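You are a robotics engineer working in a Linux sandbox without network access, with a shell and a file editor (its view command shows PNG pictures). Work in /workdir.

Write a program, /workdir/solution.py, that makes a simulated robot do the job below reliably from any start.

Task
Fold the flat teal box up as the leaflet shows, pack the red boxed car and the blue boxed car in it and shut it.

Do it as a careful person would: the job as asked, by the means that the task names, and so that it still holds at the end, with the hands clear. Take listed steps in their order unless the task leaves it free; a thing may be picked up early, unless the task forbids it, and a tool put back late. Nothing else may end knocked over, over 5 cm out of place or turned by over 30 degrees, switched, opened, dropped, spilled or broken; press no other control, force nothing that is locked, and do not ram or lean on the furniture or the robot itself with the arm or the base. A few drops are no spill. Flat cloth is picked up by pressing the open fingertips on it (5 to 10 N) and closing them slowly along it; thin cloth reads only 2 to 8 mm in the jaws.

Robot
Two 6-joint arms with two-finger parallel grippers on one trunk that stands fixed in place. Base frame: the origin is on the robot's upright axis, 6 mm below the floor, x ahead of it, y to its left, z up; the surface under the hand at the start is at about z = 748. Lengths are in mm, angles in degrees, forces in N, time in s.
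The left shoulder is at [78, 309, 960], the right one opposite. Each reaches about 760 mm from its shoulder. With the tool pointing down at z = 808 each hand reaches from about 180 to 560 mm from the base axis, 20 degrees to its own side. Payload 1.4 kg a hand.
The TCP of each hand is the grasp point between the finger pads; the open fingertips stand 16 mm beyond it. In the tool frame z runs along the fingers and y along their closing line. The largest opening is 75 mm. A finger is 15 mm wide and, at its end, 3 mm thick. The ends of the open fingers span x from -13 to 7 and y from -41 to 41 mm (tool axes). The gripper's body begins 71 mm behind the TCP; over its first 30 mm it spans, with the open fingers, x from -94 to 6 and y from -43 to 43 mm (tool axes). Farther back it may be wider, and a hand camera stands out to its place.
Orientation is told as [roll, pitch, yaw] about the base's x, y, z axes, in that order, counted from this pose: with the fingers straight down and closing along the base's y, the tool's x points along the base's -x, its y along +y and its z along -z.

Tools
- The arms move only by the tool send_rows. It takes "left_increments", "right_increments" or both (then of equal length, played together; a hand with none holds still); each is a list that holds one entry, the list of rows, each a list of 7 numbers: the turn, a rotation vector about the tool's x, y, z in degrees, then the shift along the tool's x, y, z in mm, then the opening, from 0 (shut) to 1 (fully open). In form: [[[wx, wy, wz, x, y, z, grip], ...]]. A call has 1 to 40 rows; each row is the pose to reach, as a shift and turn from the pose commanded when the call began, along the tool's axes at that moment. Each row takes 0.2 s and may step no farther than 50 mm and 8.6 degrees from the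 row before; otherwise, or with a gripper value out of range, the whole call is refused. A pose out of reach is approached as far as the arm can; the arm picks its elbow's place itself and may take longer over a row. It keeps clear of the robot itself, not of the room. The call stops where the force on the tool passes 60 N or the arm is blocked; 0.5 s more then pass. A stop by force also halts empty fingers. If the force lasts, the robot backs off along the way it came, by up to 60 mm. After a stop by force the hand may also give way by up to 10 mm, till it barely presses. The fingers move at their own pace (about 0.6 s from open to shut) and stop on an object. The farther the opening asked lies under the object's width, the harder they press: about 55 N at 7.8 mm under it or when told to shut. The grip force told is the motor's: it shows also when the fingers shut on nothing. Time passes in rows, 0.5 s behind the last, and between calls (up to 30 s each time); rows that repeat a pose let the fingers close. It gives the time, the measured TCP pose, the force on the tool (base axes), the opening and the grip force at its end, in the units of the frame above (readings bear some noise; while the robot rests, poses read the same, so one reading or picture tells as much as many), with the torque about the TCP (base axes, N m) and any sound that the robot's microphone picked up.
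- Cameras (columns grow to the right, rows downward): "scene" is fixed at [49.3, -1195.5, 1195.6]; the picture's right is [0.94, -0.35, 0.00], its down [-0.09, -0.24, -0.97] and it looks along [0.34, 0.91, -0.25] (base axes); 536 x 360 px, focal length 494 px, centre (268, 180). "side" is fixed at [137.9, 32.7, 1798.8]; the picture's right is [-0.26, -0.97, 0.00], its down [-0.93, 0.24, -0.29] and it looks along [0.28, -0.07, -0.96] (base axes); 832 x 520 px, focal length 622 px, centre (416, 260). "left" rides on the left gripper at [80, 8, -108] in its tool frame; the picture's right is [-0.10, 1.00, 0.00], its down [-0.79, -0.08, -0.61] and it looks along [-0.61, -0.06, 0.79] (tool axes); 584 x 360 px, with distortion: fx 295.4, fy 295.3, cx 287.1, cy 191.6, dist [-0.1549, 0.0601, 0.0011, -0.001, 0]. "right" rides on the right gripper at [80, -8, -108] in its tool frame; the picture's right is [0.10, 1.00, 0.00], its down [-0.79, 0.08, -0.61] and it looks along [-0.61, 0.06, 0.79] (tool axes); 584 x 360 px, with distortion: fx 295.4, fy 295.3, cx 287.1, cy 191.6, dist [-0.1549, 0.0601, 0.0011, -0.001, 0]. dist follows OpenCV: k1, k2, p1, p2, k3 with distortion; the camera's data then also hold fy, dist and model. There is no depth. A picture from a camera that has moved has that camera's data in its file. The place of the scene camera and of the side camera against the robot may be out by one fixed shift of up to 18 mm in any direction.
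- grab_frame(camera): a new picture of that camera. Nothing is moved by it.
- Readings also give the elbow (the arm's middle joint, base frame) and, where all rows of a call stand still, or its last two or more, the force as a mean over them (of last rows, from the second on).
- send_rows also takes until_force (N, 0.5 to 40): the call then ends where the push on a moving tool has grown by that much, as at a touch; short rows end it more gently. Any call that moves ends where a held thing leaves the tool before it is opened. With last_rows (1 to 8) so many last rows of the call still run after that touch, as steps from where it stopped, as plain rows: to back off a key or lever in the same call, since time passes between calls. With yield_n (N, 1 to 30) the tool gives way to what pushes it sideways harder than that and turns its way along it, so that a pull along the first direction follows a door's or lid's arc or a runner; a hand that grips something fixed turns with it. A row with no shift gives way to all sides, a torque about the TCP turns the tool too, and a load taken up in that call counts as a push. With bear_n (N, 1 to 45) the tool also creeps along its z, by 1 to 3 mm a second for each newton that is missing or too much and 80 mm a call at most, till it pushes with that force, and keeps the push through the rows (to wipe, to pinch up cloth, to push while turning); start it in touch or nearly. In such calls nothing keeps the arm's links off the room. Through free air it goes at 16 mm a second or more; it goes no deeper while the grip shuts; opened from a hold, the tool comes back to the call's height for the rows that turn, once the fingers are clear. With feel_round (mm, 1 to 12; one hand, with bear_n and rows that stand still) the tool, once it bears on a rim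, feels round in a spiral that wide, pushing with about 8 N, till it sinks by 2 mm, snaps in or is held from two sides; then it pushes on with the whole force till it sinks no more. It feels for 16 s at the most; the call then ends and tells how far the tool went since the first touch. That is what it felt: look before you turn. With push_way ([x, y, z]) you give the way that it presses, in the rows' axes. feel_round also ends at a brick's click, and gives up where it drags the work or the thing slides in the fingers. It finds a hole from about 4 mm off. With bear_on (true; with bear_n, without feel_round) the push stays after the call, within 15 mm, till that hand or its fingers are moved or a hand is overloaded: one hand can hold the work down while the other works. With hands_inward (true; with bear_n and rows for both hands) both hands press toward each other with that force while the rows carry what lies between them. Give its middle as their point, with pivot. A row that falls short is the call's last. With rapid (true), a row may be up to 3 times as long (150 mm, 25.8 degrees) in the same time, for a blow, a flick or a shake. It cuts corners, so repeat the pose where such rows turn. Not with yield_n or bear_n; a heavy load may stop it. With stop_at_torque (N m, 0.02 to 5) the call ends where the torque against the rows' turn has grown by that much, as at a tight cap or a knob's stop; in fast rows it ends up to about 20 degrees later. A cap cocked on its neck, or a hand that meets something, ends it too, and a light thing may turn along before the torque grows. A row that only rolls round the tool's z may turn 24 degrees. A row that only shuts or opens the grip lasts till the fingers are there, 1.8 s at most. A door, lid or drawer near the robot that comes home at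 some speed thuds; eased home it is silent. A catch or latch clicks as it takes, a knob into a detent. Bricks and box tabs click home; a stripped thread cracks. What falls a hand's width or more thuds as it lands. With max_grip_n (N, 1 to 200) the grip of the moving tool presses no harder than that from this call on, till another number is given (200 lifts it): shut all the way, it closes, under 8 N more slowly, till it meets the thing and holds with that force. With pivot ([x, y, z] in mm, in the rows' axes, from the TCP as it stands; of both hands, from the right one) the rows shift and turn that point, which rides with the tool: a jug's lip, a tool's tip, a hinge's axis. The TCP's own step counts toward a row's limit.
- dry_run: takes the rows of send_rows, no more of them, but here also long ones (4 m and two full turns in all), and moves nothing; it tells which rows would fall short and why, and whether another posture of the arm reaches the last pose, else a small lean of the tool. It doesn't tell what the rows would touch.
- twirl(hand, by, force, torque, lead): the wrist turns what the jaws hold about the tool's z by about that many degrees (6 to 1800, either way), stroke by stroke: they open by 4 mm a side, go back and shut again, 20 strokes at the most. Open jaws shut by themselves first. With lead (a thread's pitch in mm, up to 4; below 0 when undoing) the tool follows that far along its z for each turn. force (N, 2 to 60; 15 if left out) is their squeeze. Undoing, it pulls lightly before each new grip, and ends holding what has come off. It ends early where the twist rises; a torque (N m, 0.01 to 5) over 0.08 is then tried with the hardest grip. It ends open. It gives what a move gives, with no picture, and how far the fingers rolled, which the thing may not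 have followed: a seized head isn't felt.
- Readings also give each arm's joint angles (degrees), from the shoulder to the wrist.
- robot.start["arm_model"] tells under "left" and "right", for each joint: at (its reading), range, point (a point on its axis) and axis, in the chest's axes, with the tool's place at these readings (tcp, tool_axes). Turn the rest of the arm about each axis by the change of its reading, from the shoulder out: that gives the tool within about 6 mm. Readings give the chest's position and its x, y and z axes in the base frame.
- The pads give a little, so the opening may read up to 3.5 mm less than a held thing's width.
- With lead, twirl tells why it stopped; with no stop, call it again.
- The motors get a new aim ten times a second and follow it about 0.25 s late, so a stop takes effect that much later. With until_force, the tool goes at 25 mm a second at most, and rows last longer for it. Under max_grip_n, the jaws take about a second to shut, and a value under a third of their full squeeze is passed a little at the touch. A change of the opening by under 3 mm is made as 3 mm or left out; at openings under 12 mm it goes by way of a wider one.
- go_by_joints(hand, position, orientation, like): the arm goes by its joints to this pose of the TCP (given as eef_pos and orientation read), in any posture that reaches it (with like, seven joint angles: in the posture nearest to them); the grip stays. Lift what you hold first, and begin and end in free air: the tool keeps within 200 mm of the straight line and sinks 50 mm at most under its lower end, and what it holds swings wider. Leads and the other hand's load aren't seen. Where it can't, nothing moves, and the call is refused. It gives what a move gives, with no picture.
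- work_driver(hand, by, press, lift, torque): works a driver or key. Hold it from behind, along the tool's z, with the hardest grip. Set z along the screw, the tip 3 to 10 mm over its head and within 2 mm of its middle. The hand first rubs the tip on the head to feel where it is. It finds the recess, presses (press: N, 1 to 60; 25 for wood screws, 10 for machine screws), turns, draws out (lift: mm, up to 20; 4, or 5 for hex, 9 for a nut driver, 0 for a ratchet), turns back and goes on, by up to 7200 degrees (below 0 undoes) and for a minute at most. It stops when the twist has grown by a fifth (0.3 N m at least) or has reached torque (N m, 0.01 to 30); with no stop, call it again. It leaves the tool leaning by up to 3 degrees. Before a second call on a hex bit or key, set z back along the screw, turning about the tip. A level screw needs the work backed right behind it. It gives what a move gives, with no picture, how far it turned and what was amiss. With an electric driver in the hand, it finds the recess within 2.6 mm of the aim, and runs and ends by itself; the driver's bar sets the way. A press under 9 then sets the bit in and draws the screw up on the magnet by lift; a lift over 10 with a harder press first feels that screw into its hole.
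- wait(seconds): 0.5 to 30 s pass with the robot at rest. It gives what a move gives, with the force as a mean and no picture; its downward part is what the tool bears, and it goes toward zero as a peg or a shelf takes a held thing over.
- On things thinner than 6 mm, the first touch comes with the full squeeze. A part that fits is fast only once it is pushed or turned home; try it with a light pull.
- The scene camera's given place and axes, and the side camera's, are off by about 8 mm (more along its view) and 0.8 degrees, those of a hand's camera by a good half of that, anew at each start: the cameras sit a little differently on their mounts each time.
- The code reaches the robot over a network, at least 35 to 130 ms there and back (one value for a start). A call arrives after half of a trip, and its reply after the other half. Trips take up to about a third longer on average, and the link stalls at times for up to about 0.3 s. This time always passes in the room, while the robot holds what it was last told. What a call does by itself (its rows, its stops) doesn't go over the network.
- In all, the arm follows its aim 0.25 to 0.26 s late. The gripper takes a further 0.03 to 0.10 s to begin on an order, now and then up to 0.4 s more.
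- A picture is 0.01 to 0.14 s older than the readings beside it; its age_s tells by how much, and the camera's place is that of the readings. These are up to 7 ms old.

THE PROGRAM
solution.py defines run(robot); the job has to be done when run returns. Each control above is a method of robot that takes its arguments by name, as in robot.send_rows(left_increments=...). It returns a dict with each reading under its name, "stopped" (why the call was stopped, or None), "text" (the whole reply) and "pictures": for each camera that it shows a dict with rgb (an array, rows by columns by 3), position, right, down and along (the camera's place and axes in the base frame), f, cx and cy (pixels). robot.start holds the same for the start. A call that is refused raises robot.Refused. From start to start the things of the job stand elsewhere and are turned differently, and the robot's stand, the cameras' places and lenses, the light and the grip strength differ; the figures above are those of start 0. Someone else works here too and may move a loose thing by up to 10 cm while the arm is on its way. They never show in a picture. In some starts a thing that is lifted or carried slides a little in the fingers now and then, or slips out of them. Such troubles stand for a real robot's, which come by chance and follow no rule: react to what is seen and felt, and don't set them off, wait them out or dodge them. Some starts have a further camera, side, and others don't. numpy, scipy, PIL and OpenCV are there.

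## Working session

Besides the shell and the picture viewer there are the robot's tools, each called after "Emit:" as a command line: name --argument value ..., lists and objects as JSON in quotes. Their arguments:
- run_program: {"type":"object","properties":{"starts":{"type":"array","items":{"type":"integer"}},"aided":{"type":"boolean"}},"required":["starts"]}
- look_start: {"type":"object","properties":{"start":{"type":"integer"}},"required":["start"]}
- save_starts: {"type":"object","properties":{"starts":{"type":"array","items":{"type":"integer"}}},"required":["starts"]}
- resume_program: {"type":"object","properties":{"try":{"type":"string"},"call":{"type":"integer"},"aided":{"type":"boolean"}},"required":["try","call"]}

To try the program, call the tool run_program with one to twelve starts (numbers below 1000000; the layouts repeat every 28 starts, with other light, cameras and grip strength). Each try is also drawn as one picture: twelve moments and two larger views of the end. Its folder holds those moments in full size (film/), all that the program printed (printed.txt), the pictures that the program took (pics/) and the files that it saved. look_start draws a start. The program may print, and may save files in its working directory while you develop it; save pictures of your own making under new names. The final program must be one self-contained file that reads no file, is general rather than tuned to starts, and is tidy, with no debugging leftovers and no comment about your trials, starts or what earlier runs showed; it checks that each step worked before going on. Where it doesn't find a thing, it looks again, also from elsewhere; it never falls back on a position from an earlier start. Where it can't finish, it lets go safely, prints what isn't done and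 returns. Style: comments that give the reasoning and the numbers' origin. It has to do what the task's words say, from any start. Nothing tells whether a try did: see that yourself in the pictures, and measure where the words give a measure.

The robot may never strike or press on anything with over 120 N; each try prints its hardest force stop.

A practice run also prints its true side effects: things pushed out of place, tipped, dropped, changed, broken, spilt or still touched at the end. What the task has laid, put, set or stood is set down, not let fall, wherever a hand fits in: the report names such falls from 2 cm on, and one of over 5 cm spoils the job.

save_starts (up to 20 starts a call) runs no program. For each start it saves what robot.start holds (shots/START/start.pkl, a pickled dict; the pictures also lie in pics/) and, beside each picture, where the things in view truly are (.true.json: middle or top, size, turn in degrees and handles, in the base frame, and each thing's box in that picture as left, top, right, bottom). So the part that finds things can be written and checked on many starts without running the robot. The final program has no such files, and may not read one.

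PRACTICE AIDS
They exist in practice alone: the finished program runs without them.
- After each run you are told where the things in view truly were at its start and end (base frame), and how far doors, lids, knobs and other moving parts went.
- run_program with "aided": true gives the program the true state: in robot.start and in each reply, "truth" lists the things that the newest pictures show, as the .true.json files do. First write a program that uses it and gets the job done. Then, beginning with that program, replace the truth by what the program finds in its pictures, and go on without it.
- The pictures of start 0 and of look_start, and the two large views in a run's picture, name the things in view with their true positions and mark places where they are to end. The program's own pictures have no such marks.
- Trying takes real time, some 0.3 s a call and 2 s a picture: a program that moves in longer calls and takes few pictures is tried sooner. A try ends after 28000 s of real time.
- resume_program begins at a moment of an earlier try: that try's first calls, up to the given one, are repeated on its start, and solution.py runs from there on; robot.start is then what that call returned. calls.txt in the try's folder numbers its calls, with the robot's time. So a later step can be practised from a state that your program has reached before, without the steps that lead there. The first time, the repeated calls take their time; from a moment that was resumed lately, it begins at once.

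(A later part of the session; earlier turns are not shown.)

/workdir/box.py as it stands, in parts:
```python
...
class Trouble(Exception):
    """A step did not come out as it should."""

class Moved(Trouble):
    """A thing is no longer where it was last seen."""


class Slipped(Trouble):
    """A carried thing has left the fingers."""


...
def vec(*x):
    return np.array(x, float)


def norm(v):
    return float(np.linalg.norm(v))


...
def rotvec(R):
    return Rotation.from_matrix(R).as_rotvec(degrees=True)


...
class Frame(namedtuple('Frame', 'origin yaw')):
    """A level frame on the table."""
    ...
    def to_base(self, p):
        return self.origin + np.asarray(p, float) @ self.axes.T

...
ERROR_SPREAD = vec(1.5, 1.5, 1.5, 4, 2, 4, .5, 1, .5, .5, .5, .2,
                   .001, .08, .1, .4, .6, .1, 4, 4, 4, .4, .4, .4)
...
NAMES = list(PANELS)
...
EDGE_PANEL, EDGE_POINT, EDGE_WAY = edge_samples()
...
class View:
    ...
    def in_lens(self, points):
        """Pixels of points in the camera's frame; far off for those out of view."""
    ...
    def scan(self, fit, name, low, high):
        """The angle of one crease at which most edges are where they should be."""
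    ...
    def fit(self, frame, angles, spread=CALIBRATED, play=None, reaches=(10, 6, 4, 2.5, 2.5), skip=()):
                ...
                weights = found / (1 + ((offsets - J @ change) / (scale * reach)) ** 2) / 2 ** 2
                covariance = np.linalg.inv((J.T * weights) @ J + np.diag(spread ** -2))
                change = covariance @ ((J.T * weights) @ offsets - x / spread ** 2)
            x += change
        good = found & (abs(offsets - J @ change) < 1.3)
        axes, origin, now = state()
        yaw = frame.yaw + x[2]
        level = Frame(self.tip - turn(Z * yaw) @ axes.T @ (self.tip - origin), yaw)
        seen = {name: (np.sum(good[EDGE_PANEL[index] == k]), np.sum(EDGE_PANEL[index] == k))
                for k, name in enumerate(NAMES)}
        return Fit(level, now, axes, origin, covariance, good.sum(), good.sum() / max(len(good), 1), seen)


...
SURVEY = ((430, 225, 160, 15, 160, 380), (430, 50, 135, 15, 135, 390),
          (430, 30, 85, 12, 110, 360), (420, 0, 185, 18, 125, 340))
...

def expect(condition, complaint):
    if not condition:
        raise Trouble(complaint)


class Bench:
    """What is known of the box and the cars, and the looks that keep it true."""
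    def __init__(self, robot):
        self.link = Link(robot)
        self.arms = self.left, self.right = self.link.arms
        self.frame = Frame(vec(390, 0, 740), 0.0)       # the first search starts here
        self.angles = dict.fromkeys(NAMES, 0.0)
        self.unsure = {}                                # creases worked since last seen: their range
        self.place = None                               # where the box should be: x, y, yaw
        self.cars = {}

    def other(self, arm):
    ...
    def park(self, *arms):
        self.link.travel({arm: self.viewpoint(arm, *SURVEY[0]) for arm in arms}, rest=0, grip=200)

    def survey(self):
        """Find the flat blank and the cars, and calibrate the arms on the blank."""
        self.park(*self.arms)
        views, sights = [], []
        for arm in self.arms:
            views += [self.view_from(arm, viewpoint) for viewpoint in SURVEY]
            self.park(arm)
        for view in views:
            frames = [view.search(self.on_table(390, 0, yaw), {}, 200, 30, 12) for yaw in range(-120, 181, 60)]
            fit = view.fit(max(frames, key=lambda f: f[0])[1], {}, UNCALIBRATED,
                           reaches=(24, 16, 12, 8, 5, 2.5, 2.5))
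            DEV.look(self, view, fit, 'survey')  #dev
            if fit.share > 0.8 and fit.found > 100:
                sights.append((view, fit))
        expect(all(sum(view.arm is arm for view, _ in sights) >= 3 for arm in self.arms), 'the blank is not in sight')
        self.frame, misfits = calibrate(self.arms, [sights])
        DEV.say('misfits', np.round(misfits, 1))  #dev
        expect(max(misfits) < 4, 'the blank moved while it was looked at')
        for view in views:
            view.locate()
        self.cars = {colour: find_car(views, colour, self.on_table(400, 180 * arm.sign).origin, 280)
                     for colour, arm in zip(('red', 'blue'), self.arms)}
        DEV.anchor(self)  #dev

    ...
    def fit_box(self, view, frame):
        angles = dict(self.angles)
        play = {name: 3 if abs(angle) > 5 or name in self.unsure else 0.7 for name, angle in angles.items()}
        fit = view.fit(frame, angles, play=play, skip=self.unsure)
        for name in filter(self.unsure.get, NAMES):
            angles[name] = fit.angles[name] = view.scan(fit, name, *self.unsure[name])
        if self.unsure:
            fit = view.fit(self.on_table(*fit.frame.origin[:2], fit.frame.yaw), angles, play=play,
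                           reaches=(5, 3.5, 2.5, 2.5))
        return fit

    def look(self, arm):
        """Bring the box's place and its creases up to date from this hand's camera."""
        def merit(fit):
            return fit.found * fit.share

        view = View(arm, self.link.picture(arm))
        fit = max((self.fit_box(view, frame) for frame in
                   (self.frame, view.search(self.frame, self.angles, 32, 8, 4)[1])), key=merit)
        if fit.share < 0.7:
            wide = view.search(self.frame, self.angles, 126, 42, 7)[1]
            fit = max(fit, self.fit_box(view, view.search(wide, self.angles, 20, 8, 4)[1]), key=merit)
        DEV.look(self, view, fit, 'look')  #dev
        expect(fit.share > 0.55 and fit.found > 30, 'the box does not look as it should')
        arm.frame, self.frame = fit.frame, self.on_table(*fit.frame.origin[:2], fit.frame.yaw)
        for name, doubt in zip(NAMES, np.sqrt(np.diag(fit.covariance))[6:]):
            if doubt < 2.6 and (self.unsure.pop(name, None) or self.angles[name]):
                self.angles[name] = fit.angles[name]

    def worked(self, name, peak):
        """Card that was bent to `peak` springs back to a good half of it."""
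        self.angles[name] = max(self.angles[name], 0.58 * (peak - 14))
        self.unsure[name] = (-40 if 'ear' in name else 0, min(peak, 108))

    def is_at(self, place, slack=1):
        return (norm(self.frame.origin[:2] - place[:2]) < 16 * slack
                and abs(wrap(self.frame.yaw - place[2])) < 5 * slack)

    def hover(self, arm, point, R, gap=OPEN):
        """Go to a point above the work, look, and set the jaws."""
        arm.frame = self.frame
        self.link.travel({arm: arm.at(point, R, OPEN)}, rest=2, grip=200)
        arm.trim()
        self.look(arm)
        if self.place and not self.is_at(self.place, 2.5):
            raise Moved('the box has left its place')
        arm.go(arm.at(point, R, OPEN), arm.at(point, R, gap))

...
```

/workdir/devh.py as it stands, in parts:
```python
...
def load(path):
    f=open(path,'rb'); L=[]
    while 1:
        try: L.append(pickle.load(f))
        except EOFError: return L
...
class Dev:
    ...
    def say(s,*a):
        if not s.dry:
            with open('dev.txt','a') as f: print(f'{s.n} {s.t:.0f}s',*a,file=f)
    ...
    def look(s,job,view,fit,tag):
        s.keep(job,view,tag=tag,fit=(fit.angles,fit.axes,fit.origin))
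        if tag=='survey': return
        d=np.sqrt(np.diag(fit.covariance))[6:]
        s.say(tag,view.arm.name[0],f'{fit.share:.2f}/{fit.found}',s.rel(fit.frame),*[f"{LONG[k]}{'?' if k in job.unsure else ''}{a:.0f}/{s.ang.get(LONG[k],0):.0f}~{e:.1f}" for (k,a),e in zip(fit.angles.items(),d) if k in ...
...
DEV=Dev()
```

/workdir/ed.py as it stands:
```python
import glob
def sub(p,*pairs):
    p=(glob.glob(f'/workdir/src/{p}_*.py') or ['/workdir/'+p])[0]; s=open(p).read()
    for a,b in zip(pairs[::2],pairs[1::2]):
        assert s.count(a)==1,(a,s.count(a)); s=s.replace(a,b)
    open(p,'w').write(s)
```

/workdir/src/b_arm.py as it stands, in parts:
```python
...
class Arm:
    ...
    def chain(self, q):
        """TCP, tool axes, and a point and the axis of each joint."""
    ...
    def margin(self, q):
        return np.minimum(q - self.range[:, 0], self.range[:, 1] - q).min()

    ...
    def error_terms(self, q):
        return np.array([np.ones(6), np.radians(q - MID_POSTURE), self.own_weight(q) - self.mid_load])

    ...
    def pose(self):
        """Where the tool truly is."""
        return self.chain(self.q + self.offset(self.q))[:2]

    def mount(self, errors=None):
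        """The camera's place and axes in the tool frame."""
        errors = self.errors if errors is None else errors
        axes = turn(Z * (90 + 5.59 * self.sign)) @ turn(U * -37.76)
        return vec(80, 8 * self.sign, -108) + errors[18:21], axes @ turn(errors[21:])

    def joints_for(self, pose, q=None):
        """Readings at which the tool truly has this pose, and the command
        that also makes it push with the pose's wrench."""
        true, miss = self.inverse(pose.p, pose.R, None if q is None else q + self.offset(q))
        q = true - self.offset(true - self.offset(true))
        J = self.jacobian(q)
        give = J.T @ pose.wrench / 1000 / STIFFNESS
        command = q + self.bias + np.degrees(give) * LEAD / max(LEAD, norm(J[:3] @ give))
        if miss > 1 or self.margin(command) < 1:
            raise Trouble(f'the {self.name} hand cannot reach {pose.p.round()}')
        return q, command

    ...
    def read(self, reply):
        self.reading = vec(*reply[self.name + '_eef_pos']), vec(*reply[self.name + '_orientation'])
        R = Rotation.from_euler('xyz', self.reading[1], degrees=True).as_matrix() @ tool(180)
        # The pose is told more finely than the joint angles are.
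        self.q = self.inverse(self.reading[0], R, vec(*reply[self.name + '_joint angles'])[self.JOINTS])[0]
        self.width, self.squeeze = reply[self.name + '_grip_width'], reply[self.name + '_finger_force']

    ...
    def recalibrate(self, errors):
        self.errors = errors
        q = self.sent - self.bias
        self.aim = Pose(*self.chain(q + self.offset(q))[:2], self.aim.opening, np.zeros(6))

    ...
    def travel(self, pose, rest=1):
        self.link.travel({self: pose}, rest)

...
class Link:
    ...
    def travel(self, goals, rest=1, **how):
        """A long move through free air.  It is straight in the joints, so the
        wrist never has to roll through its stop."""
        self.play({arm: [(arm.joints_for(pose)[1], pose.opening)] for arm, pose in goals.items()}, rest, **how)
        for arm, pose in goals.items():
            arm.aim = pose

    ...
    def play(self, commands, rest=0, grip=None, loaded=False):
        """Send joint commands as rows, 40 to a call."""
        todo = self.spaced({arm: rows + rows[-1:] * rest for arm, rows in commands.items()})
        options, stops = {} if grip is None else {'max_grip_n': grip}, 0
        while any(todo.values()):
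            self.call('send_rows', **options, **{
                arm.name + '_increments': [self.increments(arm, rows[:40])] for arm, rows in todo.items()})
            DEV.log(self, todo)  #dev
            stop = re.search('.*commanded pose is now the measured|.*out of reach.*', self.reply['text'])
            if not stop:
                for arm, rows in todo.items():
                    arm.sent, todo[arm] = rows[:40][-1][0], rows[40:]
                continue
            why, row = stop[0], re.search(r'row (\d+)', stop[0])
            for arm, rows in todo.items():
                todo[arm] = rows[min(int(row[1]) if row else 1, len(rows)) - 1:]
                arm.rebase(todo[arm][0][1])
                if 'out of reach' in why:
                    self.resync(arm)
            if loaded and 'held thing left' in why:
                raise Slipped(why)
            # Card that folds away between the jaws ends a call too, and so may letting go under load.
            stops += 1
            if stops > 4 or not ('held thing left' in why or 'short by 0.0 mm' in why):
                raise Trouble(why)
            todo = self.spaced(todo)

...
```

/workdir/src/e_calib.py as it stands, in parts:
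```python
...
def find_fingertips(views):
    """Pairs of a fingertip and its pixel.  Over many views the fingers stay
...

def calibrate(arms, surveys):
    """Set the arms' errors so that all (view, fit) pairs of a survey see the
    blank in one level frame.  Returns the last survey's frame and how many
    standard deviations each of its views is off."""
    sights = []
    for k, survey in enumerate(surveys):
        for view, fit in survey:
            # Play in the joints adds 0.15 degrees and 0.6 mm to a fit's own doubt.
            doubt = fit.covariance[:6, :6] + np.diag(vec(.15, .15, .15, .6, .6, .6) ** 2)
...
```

```bash
cd /workdir && ls runs | tail -20; ls runs/072_start102 runs/072_start102/film; cat runs/072_start102/dev.txt | cut -c1-190
```

```text
061_start6
062_start0
062_start101
062_start102
062_start15
063_start101
063_start102
063_start15
064_start15
065_start15
066_start0
066_start101
066_start102
066_start15
067_start101
068_start101
069_start102
070_start102
071_start102
072_start102
runs/072_start102:
calls.txt
dev.txt
film
film.png
log.pkl
looks.pkl
pics
printed.txt
solution.py
start.pkl
state_4.pkl
state_5.pkl
state_6.pkl
state_7.pkl

runs/072_start102/film:
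00_237s.png
01_265s.png
02_295s.png
03_328s.png
04_367s.png
05_409s.png
06_455s.png
07_508s.png
08_564s.png
09_629s.png
10_705s.png
11_744s.png
116 239s FROM /workdir/runs/066_start102/state_3.pkl
118 242s look r 0.98/307 [-1.7  2.9 -0.4  0.9] LFE?-32/-31~1.6
121 246s look l 0.97/98 [-2.1 -0.4 -1.1  0.7]
126 258s ear [-40.9 -60.   33.3] [-41.6 -67.   33. ] 0.0 g40 <333 6 733 -1 0> LBE-31 LFE-31 LS86 RFE146 RS68
129 267s free <333 6 734 -1 0> RFE76
131 268s look r 0.93/310 [-1.5  1.8 -0.   0.9] RFE?76/76~0.7
134 274s look r 0.99/161 [-1.8 -2.1 -1.   0.6]
137 277s look r 0.65/142 [-2.  -2.6 -1.1  0.6]
140 283s pinched [ 35.5 -81.7  16.1] 2.0 g58 <334 7 734 -1 0> RS66
141 288s carried [ 33.4 -84.3  16.8] 2.0 g58 <397 21 736 -49 2> BW2
144 293s look l 0.89/195 [-1.3  0.5 -1.4  0.3]
147 302s ear [-44.   34.1  26.9] [-37.5  43.5  30.2] 0.0 g44 <398 21 734 -49 1> LFE151 LS92 RS82
148 305s free <398 21 734 -49 0> LFE78 LS87
150 307s look l 0.97/203 [ 0.3 -1.3 -1.  -0.4] LFE?78/78~0.7
153 311s look l 0.89/224 [-0.1  0.9 -1.6  0.1]
155 315s tipped [ 41.5 -79.1  34. ] 2.0 g58 <401 18 760 -50 15> LID12 RS80
156 318s under [-140.    26.1   16.7] 0.0 g44  
157 320s down [ 34.7 -77.7  18.2] 2.0 g58 <402 21 747 -51 8> FW13 IW6 LID2 RS88 RW2 WT7
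159 326s upright [-96.1  25.2  73.7] 0.0 g44 <403 21 735 -51 1> FW62 LFE84 LID0 LS82 RFE89 RS92
160 326s look l 0.97/215 [ 1.7  1.  -2.3  0.3] FW?61/62~0.6
161 328s shove 2.5 lag 3.2 [-64.1  25.   83.1] [-67.5  20.4  83. ] 46.0 g0  FW88 LFE89
162 329s shove 3.1 lag 0.7 [-64.1  25.   83.1] [-64.4  23.   85.1] 46.0 g0  FW90
163 330s shove 3.3 lag 2.6 [-47.9  25.   77.2] [-50.5  22.3  78.2] 46.0 g0  IW13 LFE92 WT20
164 331s shove 3.8 lag 2.4 [-47.9  25.   77.2] [-50.3  22.3  78. ] 46.0 g0  
165 333s shove 4.3 lag 1.3 [-37.8  25.   67.6] [-39.8  23.   67.9] 46.0 g0  LFE95 WT41
166 334s shove 4.5 lag 1.2 [-32.6  25.   58.2] [-35.1  24.2  58.8] 46.0 g1  LFE98 WT58
167 335s shove 4.8 lag 2.4 [-30.3  25.   48.4] [-33.7  22.9  50.9] 46.0 g0 <403 21 734 -51 1> IW20 LS84 WT64
168 336s 82 25 [-30.8  25.   38.6] [-75.9  23.3  25.3] [-35.1  23.2  36.1] 40.2 g0  IW46 LFE95 LS86 WT67
169 338s 82 42 [-34.1  25.   29.7] [-76.3  22.7  26.7] [-37.4  22.6  32. ] 37.2 g0 <403 21 733 -51 0> BW0 IW51 WT69
170 339s 82 61 [-40.8  25.   21.4] [-75.5  22.9  29. ] [-44.5  22.9  27. ] 29.0 g0  IW66 LFE93
171 340s forward [-44.9  22.2  25.2] 28.8 g0  IW71
172 344s pinched [-60.7  22.4  29.7] 8.2 g41 <404 21 733 -51 0> IW122 LFE90 WT56
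177 351s on [-75.6 -54.6  47.7] 0.0 g10 <404 20 735 -51 1> LS88 WT58
178 353s pressed [-73.9 -58.1  43. ] 0.0 g9  
179 355s anew [-63.1  23.7  28.6] 12.5 g3 <404 20 733 -51 0> IW98 RS88 WT70
180 356s anew [-63.9  23.7  28.4] 10.0 g50  IW104
181 358s NOTE ["left hand out of reach, approached as far as the arm can: row 1 (row 1: the arm can't take that pose from this posture; short by 0.0 mm and 4.0 degrees)"]
183 360s anew [-63.1  27.4  19.3] 13.0 g1  
184 362s anew [-64.8  27.5  19. ] 8.5 g58 <404 20 734 -51 0> IW110
186 364s let go [-73.  -58.1  41.2] 0.0 g9  IW104 WT75
187 367s locked [-52.4 -65.6  84.7] 0.0 g9  IW105 WT73
191 377s NOTE ['heard: click, click']
191 377s home [-72.9 -11.   39.4] 0.0 g10  IW96 RFE90 WT84
192 380s off [-50.3 -10.8  83.1] 0.0 g9  
193 383s SAVED 4
195 386s look l 0.95/116 [-0.7 -1.9 -1.7  0.5] WT90/84~3.0 IW90/95~3.0
198 391s pinched [-64.5  24.6  21.2] 8.8 g41  
199 395s carried [-63.5  24.5  22. ] 8.8 g42 <326 55 734 -66 0> 
202 400s look r 0.99/213 [-0.6 -1.9 -1.3  0.3] WT90/84~3.0 IW90/97~3.0
205 409s ear [ 29.7 -63.2  21.9] [ 29.5 -68.2  23.5] 0.0 g38 <325 56 734 -66 0> RBE172
206 412s free  RBE91
208 414s look r 0.98/185 [ 1.2 -1.  -0.9  0.3] WT90/84~3.0 IW90/97~3.0 RBE?90/91~0.6
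211 418s look r 1.00/109 [-0.  -1.8 -1.1  0.5] WT90/84~3.0 IW90/97~3.0
214 427s ear [29.3 65.  21.7] [30.7 70.3 27. ] 0.0 g39 <326 56 734 -66 0> LBE172
215 431s free  LBE91
217 433s look r 0.95/214 [ 0.9 -1.3 -0.7  0.3] WT90/84~3.0 IW90/97~3.0 LBE?90/91~0.5
219 439s carried [-63.8  24.1  21.8] 8.8 g42 <380 55 734 -77 0> 
222 446s look r 0.94/150 [-2.4 -1.5 -0.8  0.6] WT90/84~3.0 IW90/97~3.0
225 455s shut [189.5 -46.9  -7.4] 72.0 g16  
226 458s broken [188.5 -36.4  -3.3] 54.8 g0  
227 460s top 61 61 [189.  -36.   -2.5] 50.5 g0  
228 465s open [189.7 -36.4  49.5] 69.0 g0  
230 466s look r 0.91/149 [-2.1 -1.8 -0.7  0.8] WT90/84~3.0 IW90/97~3.0 RW?11/1~2.6
233 474s shut [188.3 -40.7  -3.6] 72.8 g8 <379 55 734 -77 0> 
234 476s broken [187.6 -35.   -2. ] 64.5 g16  RW49
235 478s top 105 44 [187.8 -34.1  -2.8] 58.0 g12  RW69
236 481s over 10 [189.2 -54.5  -3.4] 42.8 g13  RW59
237 486s open [192.2 -33.1  50.7] 59.2 g0 <380 55 734 -77 0> RW34
239 487s look r 0.92/149 [-1.8 -1.  -0.8  0.5] WT90/84~3.0 IW90/97~3.0 RW?34/34~1.5
242 495s shut [188.1 -40.2  -3.1] 71.5 g12 <379 55 734 -77 0> 
243 498s broken [188.7 -35.1  -1.6] 49.8 g8  RW86
244 499s top 104 46 [188.6 -34.6  -2.5] 34.5 g0  RW115
245 502s over 10 [189.2 -34.2  -2.9] 6.5 g7  RW172
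246 506s open [191.4 -32.   51.3] 58.0 g0  RW91
248 508s look r 0.94/144 [-1.9 -0.9 -0.8  0.5] WT90/84~3.0 IW90/97~3.0 RW?92/91~0.7
250 513s carried [-65.3  25.5  21.6] 8.8 g42 <326 59 734 -66 0> 
253 516s look r 0.92/147 [ 1.2 -1.1 -0.6  0.4] WT90/84~3.0 IW90/97~3.0
256 525s shut [188.   30.2 -10.3] 68.0 g16  
257 528s broken [187.8  26.2  -8.4] 62.0 g15  LW46
258 531s top 79 55 [187.5  36.4  -4.9] 45.0 g7  LW76
259 536s open [190.1  39.4  52.9] 62.2 g0 <325 59 734 -66 0> LW39
261 537s look r 0.92/151 [ 1.3 -1.1 -0.7  0.5] WT90/84~3.0 IW90/97~3.0 LW?39/39~1.2
264 545s shut [188.8  26.7  -4.1] 67.2 g11  
265 548s broken [188.8  20.3  -8. ] 39.5 g0  LW109
266 549s top 106 46 [188.2  19.1  -9. ] 35.5 g0  LW120
267 552s over 10 [187.8  18.8  -9.6] 6.2 g2  LW172
268 556s open [190.3  27.   52.7] 58.5 g0 <326 59 734 -66 0> LW92
270 558s look r 0.73/158 [ 1.1 -1.6 -0.7  0.8] WT90/84~3.0 IW90/97~3.0 LW?91/92~0.8
274 564s look r 0.81/187 [-0.5 -2.5 -1.   0.6] WT90/84~3.0 IW90/97~3.0
277 573s shut [207.   -5.3  -8.7] 67.5 g16  
278 576s broken [203.4  -4.4  -6.7] 62.0 g16  FL44
279 579s top 77 56 [205.4   0.4  -1.3] 49.0 g10  FL80
280 583s open [206.4   0.1  48.1] 68.0 g0  FL39
282 585s look r 0.86/210 [ 0.9 -2.5 -1.   0.5] WT90/84~3.0 IW90/97~3.0 FL?38/39~1.5
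285 593s shut [198.7  -0.6  -2.3] 73.2 g9  
286 596s broken [198.1  -0.1  -1.4] 39.0 g1  FL109
287 598s top 106 46 [195.4   0.2  -1.5] 35.2 g0  FL120
288 599s over 37 [195.1   0.3  -1.6] 31.8 g0  FL130 IW97
289 604s open [198.2  -0.9  49.8] 58.2 g0  FL68
291 606s look r 0.90/210 [ 1.5 -2.2 -1.1  0.6] WT90/83~3.0 IW90/97~3.0 FL?68/68~1.0
294 609s look r 0.90/200 [ 0.8 -2.9 -1.4  0.4] WT90/83~3.0 IW90/97~3.0
296 612s tipped [-70.4  25.6  21.2] 8.8 g42 <324 61 749 -66 13> 
298 618s down [216.8  -0.6  16.9] 0.0 g41 <324 59 734 -66 1> LID8
299 624s up [ 56.9  -1.3 121.6] 0.0 g41 <324 60 734 -66 0> BW90
300 629s rest  BW38 LID1
303 632s SAVED 5
305 636s look l 0.95/146 [ 2.  -0.2  0.5  0. ] WT90/82~3.0 IW90/97~3.0 BW?36/38~2.7
308 639s car red [493.5 215.  732.2] 0 score 0.95 err [-1.7  2.5  1.2]
310 645s gripped red [180.   0.  -0.] [-77.2 208.9   6.8] 35.0 g12 <324 59 733 -66 0> WT82
313 654s set red [-0.6 -3.7  4.4] [-0.8 27.9 11. ] 35.0 g12  
316 660s SAVED 6
319 664s car blue [ 250.5 -250.   732.2] 92 score 0.58 err [1.1 1.5 3.7]
321 670s gripped blue [272.   0.  -0.] [ 257.5 -197.     8. ] 35.5 g12  
324 680s set blue [1.3 0.3 3.4] [  8.4 -27.9  10.7] 35.5 g13  
327 686s SAVED 7
329 689s look l 0.97/189 [ 0.7 -1.7 -0.4  0.1] WT90/82~3.0 IW90/97~3.0 BW?38/38~1.7
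332 692s look r 0.83/333 [ 0.9 -2.1 -0.2  0.5] WT90/82~3.0 IW90/97~3.0
336 705s up [ 52.5  -1.9 147.6] 72.0 g0 <323 60 734 -67 1> BW91 LID8
337 707s slid 52 [59.6 -0.9 94.6] 72.0 g0 <323 60 733 -66 0> LID11
338 708s 34 [44.1 -1.  88.7] 72.0 g0 <323 60 734 -66 0> LID27
340 713s arc [22.5  0.  67.4] [21.6 -0.5 68.3] 72.0 g0 <323 61 733 -66 0> LID61
341 714s shove 2.2 lag 0.4 [22.5  0.  67.4] [21.4 -0.7 68.3] 72.0 g0  
342 715s backed [-0.   0.  -0.1] [21.7 -0.7 66.8] 57.0 g0 <323 62 733 -66 0> 
345 718s 68 66 4.0 [-66.3   0.   82.2] rear [71.6 -0.3 34.1] [-67.8   0.   83. ] 0.0 g37  FL76 LID64
346 720s 68 81 4.0 [-63.    0.   78.3] rear [70.2 -0.6 34.5] [-56.6   0.2  78.8] 0.0 g38  FL102
347 722s 68 108 4.0 [-55.1   0.   74. ] rear [69.6 -0.4 34.5] [-48.5   0.1  74.9] 0.0 g38  BW88 FL117 LID67
348 723s 68 108 2.3 [-55.1   0.   74. ] rear [69.9 -0.3 34.1] [-49.7   0.1  74.5] 0.0 g38  FL115
349 724s 73 106 2.0 [-57.8   0.   63.2] rear [68.8 -0.6 31.3] [-54.1   0.5  63.9] 0.0 g38  BW86 FL108 LID74
350 726s 79 103 2.0 [-60.1   0.   50. ] rear [68.6 -0.6 30.9] [-56.7   0.6  50. ] 0.0 g38  FL105 LBE89 LID80 RBE89
351 728s eased <323 61 733 -66 0> FL91 LID82
353 730s pressed [16.8 -1.6 44.6] 70.8 g2 <322 63 733 -66 0> FL87 LID92
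357 742s look l 0.77/122 [-0.  -1.1  0.4  0. ] WT90/82~3.0 IW90/97~3.0 BW?89/87~1.2 LID?68/92~2.6
358 744s off  
```

View /workdir/runs/072_start102/film.png

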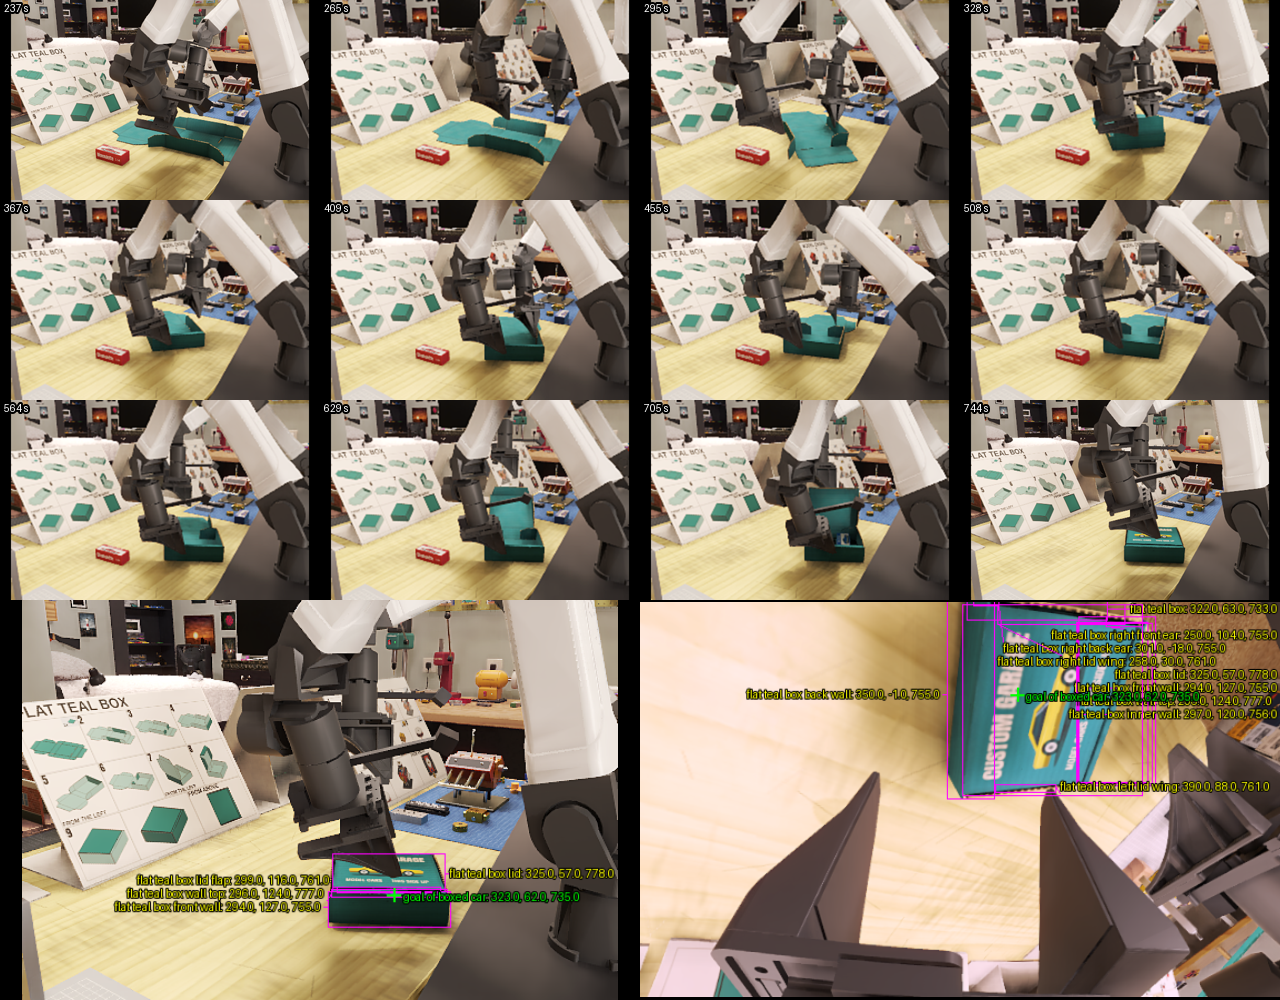

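```bash
cd /workdir && cp -r src src_bak_072 && cat > /tmp/e1.py <<'EOF'
import sys; sys.path.insert(0,'/workdir')
from ed import sub
# one survey only
s=open('/workdir/src/e_calib.py').read()
i=s.index('def calibrate')
s=s[:i]+'''def calibrate(arms, sights):
    """Set the arms' errors so that all (view, fit) pairs see the blank in one
    level frame.  Returns it, and how many standard deviations each view is off."""
    # Play in the joints adds 0.15 degrees and 0.6 mm to a fit's own doubt.
    play = np.diag(vec(.15, .15, .15, .6, .6, .6) ** 2)
    weights = [np.linalg.inv(np.linalg.cholesky(fit.covariance[:6, :6] + play)) for _, fit in sights]
    terms = [view.arm.error_terms(view.q) for view, _ in sights]
    views = {arm: [view for view, _ in sights if view.arm is arm] for arm in arms}
    tips = {arm: find_fingertips(views[arm]) for arm in arms}
    guess = sights[-1][1].frame

    def unpack(x):
        return (dict(zip(arms, x[4:].reshape(2, -1) * ERROR_SPREAD)),
                Frame(guess.origin + x[:3], guess.yaw + x[3]))

    def misfits(x):
        errors, frame = unpack(x)
        mounts = {arm: arm.mount(errors[arm]) for arm in arms}
        result = []
        for (view, fit), term, weight in zip(sights, terms, weights):
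            p, R = view.arm.chain(view.q + (errors[view.arm][:18].reshape(3, 6) * term).sum(0))[:2]
            place, axes = mounts[view.arm]
            change = R @ axes @ view.axes.T
            result.append(weight @ np.r_[rotvec(change @ fit.axes @ frame.axes.T),
                                         p + R @ place + change @ (view.tip - view.eye)
                                         - frame.to_base((view.tip - fit.origin) @ fit.axes)])
        for arm, (place, axes) in mounts.items():
            result += [(views[arm][0].in_lens((tip - place) @ axes) - pixel) / 0.3 for tip, pixel in tips[arm]]
        return result + [x[4:]]

    x = np.concatenate([np.zeros(4)] + [arm.errors / ERROR_SPREAD for arm in arms])
    for _ in range(3):
        now = np.concatenate(misfits(x))
        J = np.array([np.concatenate(misfits(x + 0.01 * e)) - now for e in np.eye(len(x))]).T / 0.01
        x -= np.linalg.lstsq(J, now, rcond=None)[0]
    errors, frame = unpack(x)
    DEV.say('misfits', np.round([norm(m) for m in misfits(x)], 1))  #dev
    expect(max(map(norm, misfits(x)[:len(sights)])) < 4, 'the blank moved while it was looked at')
    for arm in arms:
        arm.recalibrate(errors[arm])
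    return frame

'''
s=s.replace('''    level frame.  Returns it, and how many standard deviations each view is off."""''','''    level frame, and return that frame."""''')
open('/workdir/src/e_calib.py','w').write(s)
sub('a','''class Moved(Trouble):
    """A thing is no longer where it was last seen."""


class Slipped(Trouble):
    """A carried thing has left the fingers."""
''','''def expect(condition, complaint):
    if not condition:
        raise Trouble(complaint)
''')
sub('b','''            if loaded and 'held thing left' in why:
                raise Slipped(why)
            # Card that folds away between the jaws ends a call too, and so may letting go under load.
            stops += 1
            if stops > 4 or not ('held thing left' in why or 'short by 0.0 mm' in why):
                raise Trouble(why)
''','''            # Card that folds away between the jaws ends a call too, and so may letting go under load.
            stops += 1
            expect(stops < 5 and ('held thing left' in why and not loaded or 'short by 0.0 mm' in why), why)
''','''        if miss > 1 or self.margin(command) < 1:
            raise Trouble(f'the {self.name} hand cannot reach {pose.p.round()}')
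''','''        expect(miss < 1 and self.margin(command) > 1, f'the {self.name} hand cannot reach {pose.p.round()}')
''')
sub('g','''def expect(condition, complaint):
    if not condition:
        raise Trouble(complaint)


''','','''        self.frame, misfits = calibrate(self.arms, [sights])
        DEV.say('misfits', np.round(misfits, 1))  #dev
        expect(max(misfits) < 4, 'the blank moved while it was looked at')
''','''        self.frame = calibrate(self.arms, sights)
''','''        self.unsure = {}                                # creases worked since last seen: their range
''','''        self.sprung = {}                                # creases that can spring back: the highest bend
        self.unsure = set()                             # creases that were worked since they were seen
''','''        self.cars = {}
''','''        self.holder = None                              # the arm that holds a wall
        self.cars = {}
''','''        for name in filter(self.unsure.get, NAMES):
            angles[name] = fit.angles[name] = view.scan(fit, name, *self.unsure[name])
''','''        for name in sorted(self.unsure, key=NAMES.index):
            low = -60 if 'ear' in name and self.sprung[name] < 20 else -40 if 'ear' in name else 0
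            angles[name] = fit.angles[name] = view.scan(fit, name, low, min(self.sprung[name], 108))
''','''            if doubt < 2.6 and (self.unsure.pop(name, None) or self.angles[name]):
                self.angles[name] = fit.angles[name]
''','''            if doubt < 2.6 and name in self.sprung:
                self.angles[name] = fit.angles[name]
                self.unsure.discard(name)
            elif name in self.unsure and abs(fit.angles[name]) < 15 and fit.seen[name] > 8:
                self.angles[name] = 0               # from above, a flat panel looks like a slightly raised one

    def find_box(self):
        """Look from farther off, with all loose creases in doubt."""
        for viewpoint, arm in product(SURVEY[:0:-1], self.arms):
            self.unsure = set(self.sprung)
            arm.travel(self.viewpoint(arm, *viewpoint))
            try:
                return self.look(arm)
            except Trouble:
                continue
            finally:
                self.park(arm)
        raise Trouble('the box is not in sight')
''','''        self.unsure[name] = (-40 if 'ear' in name else 0, min(peak, 108))
''','''        self.sprung[name] = max(peak, self.sprung.get(name, 0))
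        self.unsure.add(name)
''','''        if self.place and not self.is_at(self.place, 2.5):
            raise Moved('the box has left its place')
''','''        expect(not self.place or self.is_at(self.place, 2.5), 'the box has left its place')
''')
sub('d','''        seen = {name: (np.sum(good[EDGE_PANEL[index] == k]), np.sum(EDGE_PANEL[index] == k))
                for k, name in enumerate(NAMES)}
''','''        seen = dict(zip(NAMES, np.bincount(EDGE_PANEL[index], good, len(NAMES))))
''')
EOF
python /tmp/e1.py; grep -n "Moved\|Slipped\|unsure\|\.seen" src/*.py devh.py rl.py rall.py dry2.py; cat dry2.py rl.py rall.py
```

```text
src/g_bench.py:19:        self.unsure = set()                             # creases that were worked since they were seen
src/g_bench.py:70:        play = {name: 3 if abs(angle) > 5 or name in self.unsure else 0.7 for name, angle in angles.items()}
src/g_bench.py:71:        fit = view.fit(frame, angles, play=play, skip=self.unsure)
src/g_bench.py:72:        for name in sorted(self.unsure, key=NAMES.index):
src/g_bench.py:75:        if self.unsure:
src/g_bench.py:97:                self.unsure.discard(name)
src/g_bench.py:98:            elif name in self.unsure and abs(fit.angles[name]) < 15 and fit.seen[name] > 8:
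src/g_bench.py:104:            self.unsure = set(self.sprung)
src/g_bench.py:118:        self.unsure.add(name)
src/h_move.py:136:                raise Moved(f'the {colour} car is not where it was')
src/h_move.py:157:            raise Slipped(f'the {colour} car has left the fingers')
src/i_fold.py:150:                self.angles[name], self.unsure[name] = -35, (-60, 5)
src/i_fold.py:269:        self.unsure.pop('front wall', None)
devh.py:39:        ch=' '.join(f'{k}{v:.0f}' for k,v in sorted(s.ang.items()) if abs(v-s.seen.get(k,0))>1.5 and not s.seen.update({k:v}))
devh.py:41:        s.say(tag,*([arm.tip(side),arm.width,f'g{arm.squeeze:.0f}'] if arm else []),'' if b==s.seen.get('box') else f'<{b}>',ch); s.seen['box']=b
devh.py:54:        a=view.arm; s.dump('looks.pkl',dict(n=s.n,h=a.name,c=view.lens,q=view.q,arms=[(b.q,b.width,b.errors) for b in job.arms],frame=tuple(job.frame),angles=dict(job.angles),unsure=dict(job.unsure),ang=dict(s.ang),box=s.box,cars=s.cars,**k))
devh.py:59:        s.say(tag,view.arm.name[0],f'{fit.share:.2f}/{fit.found}',s.rel(fit.frame),*[f"{LONG[k]}{'?' if k in job.unsure else ''}{a:.0f}/{s.ang.get(LONG[k],0):.0f}~{e:.1f}" for (k,a),e in zip(fit.angles.items(),d) if k in LONG and (k in job.unsure or s.ang and abs(a-s.ang.get(LONG[k],0))>4)])
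rl.py:7:    job.frame=Frame(*L['frame']); job.angles=dict(L['angles']); job.unsure=dict(L['unsure']); job.link.picture=lambda a:L['c']
rall.py:8:        if L['tag']!='look' or (ONLY and not L['unsure']): continue
dry2.py:38:def look(s,arm,*a,**k): arm.frame=s.frame; s.unsure={}; rows[2]+=1
"""offline run of the job on perfect arms: reach, shelf, table, hand-hand, hand-box and hand-room clearance"""
import sys,os,pickle,traceback; sys.path.insert(0,'/workdir'); os.makedirs('/tmp/dry',exist_ok=True); os.chdir('/tmp/dry')
import geo,lay,box
from box import *
from devh import *
from scipy.spatial import cKDTree
DEV.dry=True; DEV.car=lambda *a:0; rep={}; MIN={}; rows=[0,0,0]
def boxgap(job,P):
    sh=Shape(job.angles); Q=job.frame.from_base(P); best=(99,'')
    for (n,p),R,t in zip(PANELS.items(),sh.R,sh.t):
        if 'slot' in n or 'tab' in n or (p.corners@R.T+t)[:,2].max()<8: continue
        best=min(best,((((Q-t)@R)@p.normals.T-p.limits).max(1).min(),n))
    return best
def thinggap(P):
    best=(99,'')
    for t in OTHERS:
        if 'size' not in t or 'centre' not in t: continue
        d=abs(Frame(vec(*t['centre']),t['yaw']).from_base(P))-vec(*t['size'])/2; best=min(best,((np.linalg.norm(np.maximum(d,0),axis=1)+np.minimum(d.max(1),0)).min(),t['name']))
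    return best
def play(l,commands,rest=0,grip=None,loaded=False):
    st=[f for f in traceback.extract_stack() if f.filename.endswith('box.py')]; ln=' '.join(f'{f.name}:{f.lineno}' for f in st if f.name not in('go','move','travel','jaws')); trav=any(f.name=='travel' for f in st)
    N=len(next(iter(commands.values()))); rows[0]+=N+rest; rows[1]+=1
    for k in range(N):
        for a,c in commands.items(): a.sent=c[k][0]; a.q=TRUE.get(c[k][0].tobytes(),c[k][0]); a.width=max(c[k][1],HELD.get(a,0))
        if k%2 and k<N-1: continue
        C={a:geo.arm(a.name,a.q,a.width) for a in l.arms}; S={a:np.concatenate(geo.arm(a.name,a.sent,a.width)) for a in l.arms}; M={a:np.concatenate(C[a]) for a in C}
        hh=min(cKDTree(M[l.arms[0]]).query(M[l.arms[1]])[0].min(),cKDTree(S[l.arms[0]]).query(S[l.arms[1]])[0].min()+5); z=JOB.frame.origin[2]
        for a in commands:
            d=min(geo.slab(X[a]+[0,0,dz]) for X in(M,S) for dz in((731-z,751-z) if ALL else (0,))); tb=C[a][1][:,2].min()-z; m=a.margin(a.sent)
            rm=(geo.room(M[a],z),'') if ALL and not any(w in ln for w in('lay_out','pack')) else thinggap(M[a]); bx=boxgap(JOB,M[a] if trav else C[a][1]) if 'carry:' not in ln else (99,'')
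            V_={'joint':m-4,'shelf':d-10,'hands':hh-25,'table':tb-10,'room '+rm[1]:rm[0]-8,'box '+bx[1]:bx[0]-8}; bad=min(V_.values())
            for n,v in V_.items():
                if v<MIN.get(n,(99,))[0] and 'park' not in ln: MIN[n]=(round(v),ln.split()[-1]+a.name[0])
            if bad<rep.get((ln,a.name),(0,))[0]: rep[ln,a.name]=(bad,f'{ln} {a.name[0]} {k}/{N} tip{JOB.frame.from_base(a.pose()[0]+16*a.pose()[1][:,2]).round()} '+(f'q{a.sent.round()} ' if m<4 else '')+' '.join(f'{n}{v:.0f}' for n,v in V_.items() if v<0))
TRUE={}; HELD={}; jf=Arm.joints_for
def joints_for(s,pose,q=None): q,c=jf(s,pose,q); TRUE[c.tobytes()]=q; return q,c
Arm.joints_for=joints_for; Link.play=play; Arm.trim=lambda s:0; Link.wait=lambda s,t:0; Link.picture=lambda s,a:rows.__setitem__(2,rows[2]+1); box.expect=lambda c,m:0; box.View=lambda *a:0
def look(s,arm,*a,**k): arm.frame=s.frame; s.unsure={}; rows[2]+=1
Bench.look=look; box.find_car=lambda views,colour,*a:JOB.cars[colour]._replace(score=1)
cc=Mover.carry_car
def carry_car(s,arm,*a): HELD[arm]=36; cc(s,arm,*a); HELD.clear()
Mover.carry_car=carry_car
class R: pass
def go(s,stages):
    global JOB,OTHERS
    R.start=pickle.load(open(f'/workdir/shots/{s}/start.pkl','rb')); JOB=j=Job(R); j.frame,cars,OTHERS=lay.things(s); rep.clear(); j.frame=Frame(j.frame.origin-Z*1.5,j.frame.yaw)
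    j.cars={c:Car(j.on_table(*t['centre'][:2]).origin,t['yaw'],86,1) for c,t in zip(('red','blue'),cars)}; j.park(*j.arms)
    try:
        for name,f in stages: f(j)
    except Trouble as e: print(s,'TROUBLE',e,[f'{f.name}:{f.lineno}' for f in traceback.extract_tb(e.__traceback__)][1:4])
    for v in rep.values(): print(s,v[1])
if __name__=='__main__':
    ALL=len(sys.argv)<2
    if ALL: go(6,STAGES[1:]); print('rows,calls,pictures',rows,'time',rows[0]*.2+rows[1]*.6)
    elif sys.argv[1]=='full':
        for s in map(int,sys.argv[2:]): go(s,STAGES[1:])
    else:
        for s in (range(28) if sys.argv[1]=='all' else map(int,sys.argv[1:])): go(s,STAGES[1:2])
"""replay looks: rl.py run:n run:n ... -> v/rl.png"""
from vt import *
import box
def rebuild(run,L):
    job=Job(FakeRobot(load(f'/workdir/runs/{run}/start.pkl')[0]))
    for a,(q,w,e) in zip(job.arms,L['arms']): a.q,a.width,a.errors=q,w,e
    job.frame=Frame(*L['frame']); job.angles=dict(L['angles']); job.unsure=dict(L['unsure']); job.link.picture=lambda a:L['c']
    DEV.dry=True; DEV.box=L['box']; DEV.ang=L['ang']
    try: DEV.off=pickle.load(open(f'/workdir/runs/{run}/state_1.pkl','rb'))[3]
    except Exception:
        import glob; g=glob.glob(f'/workdir/runs/*_{run.split("_")[1]}/state_*.pkl'); DEV.off=pickle.load(open(sorted(g)[-1],'rb'))[3] if g else None
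    return job,job.arms[L['h']=='right']
def replay(run,L):
    job,arm=rebuild(run,L); got=[]
    DEV.look=lambda j,v,f,t:got.append((v,f))
    try: job.look(arm)
    except Trouble as e: pass
    return job,*got[-1]
if __name__=='__main__':
    ims=[]
    for a in sys.argv[1:]:
        run,n=a.split(':'); run=run if 'start' in run else run.replace('_','_start'); L=[l for l in load(f'/workdir/runs/{run}/looks.pkl') if l['n']==int(n)][-1]
        job,v,f=replay(run,L); ims.append(draw(v,f,1.3,f'{a} {f.share:.2f}/{f.found} {DEV.rel(f.frame)}'))
    ims+=[ims[0]*0]*(len(ims)%2 if len(ims)>1 else 0)
    cv2.imwrite('/workdir/v/rl.png',np.vstack([np.hstack(ims[i:i+2]) for i in range(0,len(ims),2)]))
"""replay every look of the runs; report those off the truth"""
from rl import *
import time
from multiprocessing import Pool
def one(run):
    out=[]; T=[]
    for L in load(f'/workdir/runs/{run}/looks.pkl'):
        if L['tag']!='look' or (ONLY and not L['unsure']): continue
        t=time.process_time(); job,v,f=replay(run,L); T.append(time.process_time()-t); e=DEV.rel(f.frame); d=np.sqrt(np.diag(f.covariance))
        bad=[f"{LONG[k]}{a:.0f}/{L['ang'].get(LONG[k],0):.0f}~{s:.1f}" for (k,a),s in zip(f.angles.items(),d[6:]) if k in LONG and s<2.6 and abs(a-L['ang'].get(LONG[k],0))>4]
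        if bad or f.share<.7 or len(e) and (norm(e[:2])>5 or abs(e[3])>1.5): out.append(f"{run}:{L['n']} {f.share:.2f}/{f.found} {e} d{d[2:5]} "+' '.join(bad))
    return out+[f'{run} {len(T)} looks, max {max(T):.1f}s sum {sum(T):.0f}s']
ONLY='-u' in sys.argv
if __name__=='__main__':
    import glob,os
    runs=[os.path.basename(r) for a in sys.argv[1:] if a!='-u' for r in sorted(glob.glob(f'/workdir/runs/{a}*'))]
    for o in Pool(2).map(one,runs): print(*o,sep='\n')
```

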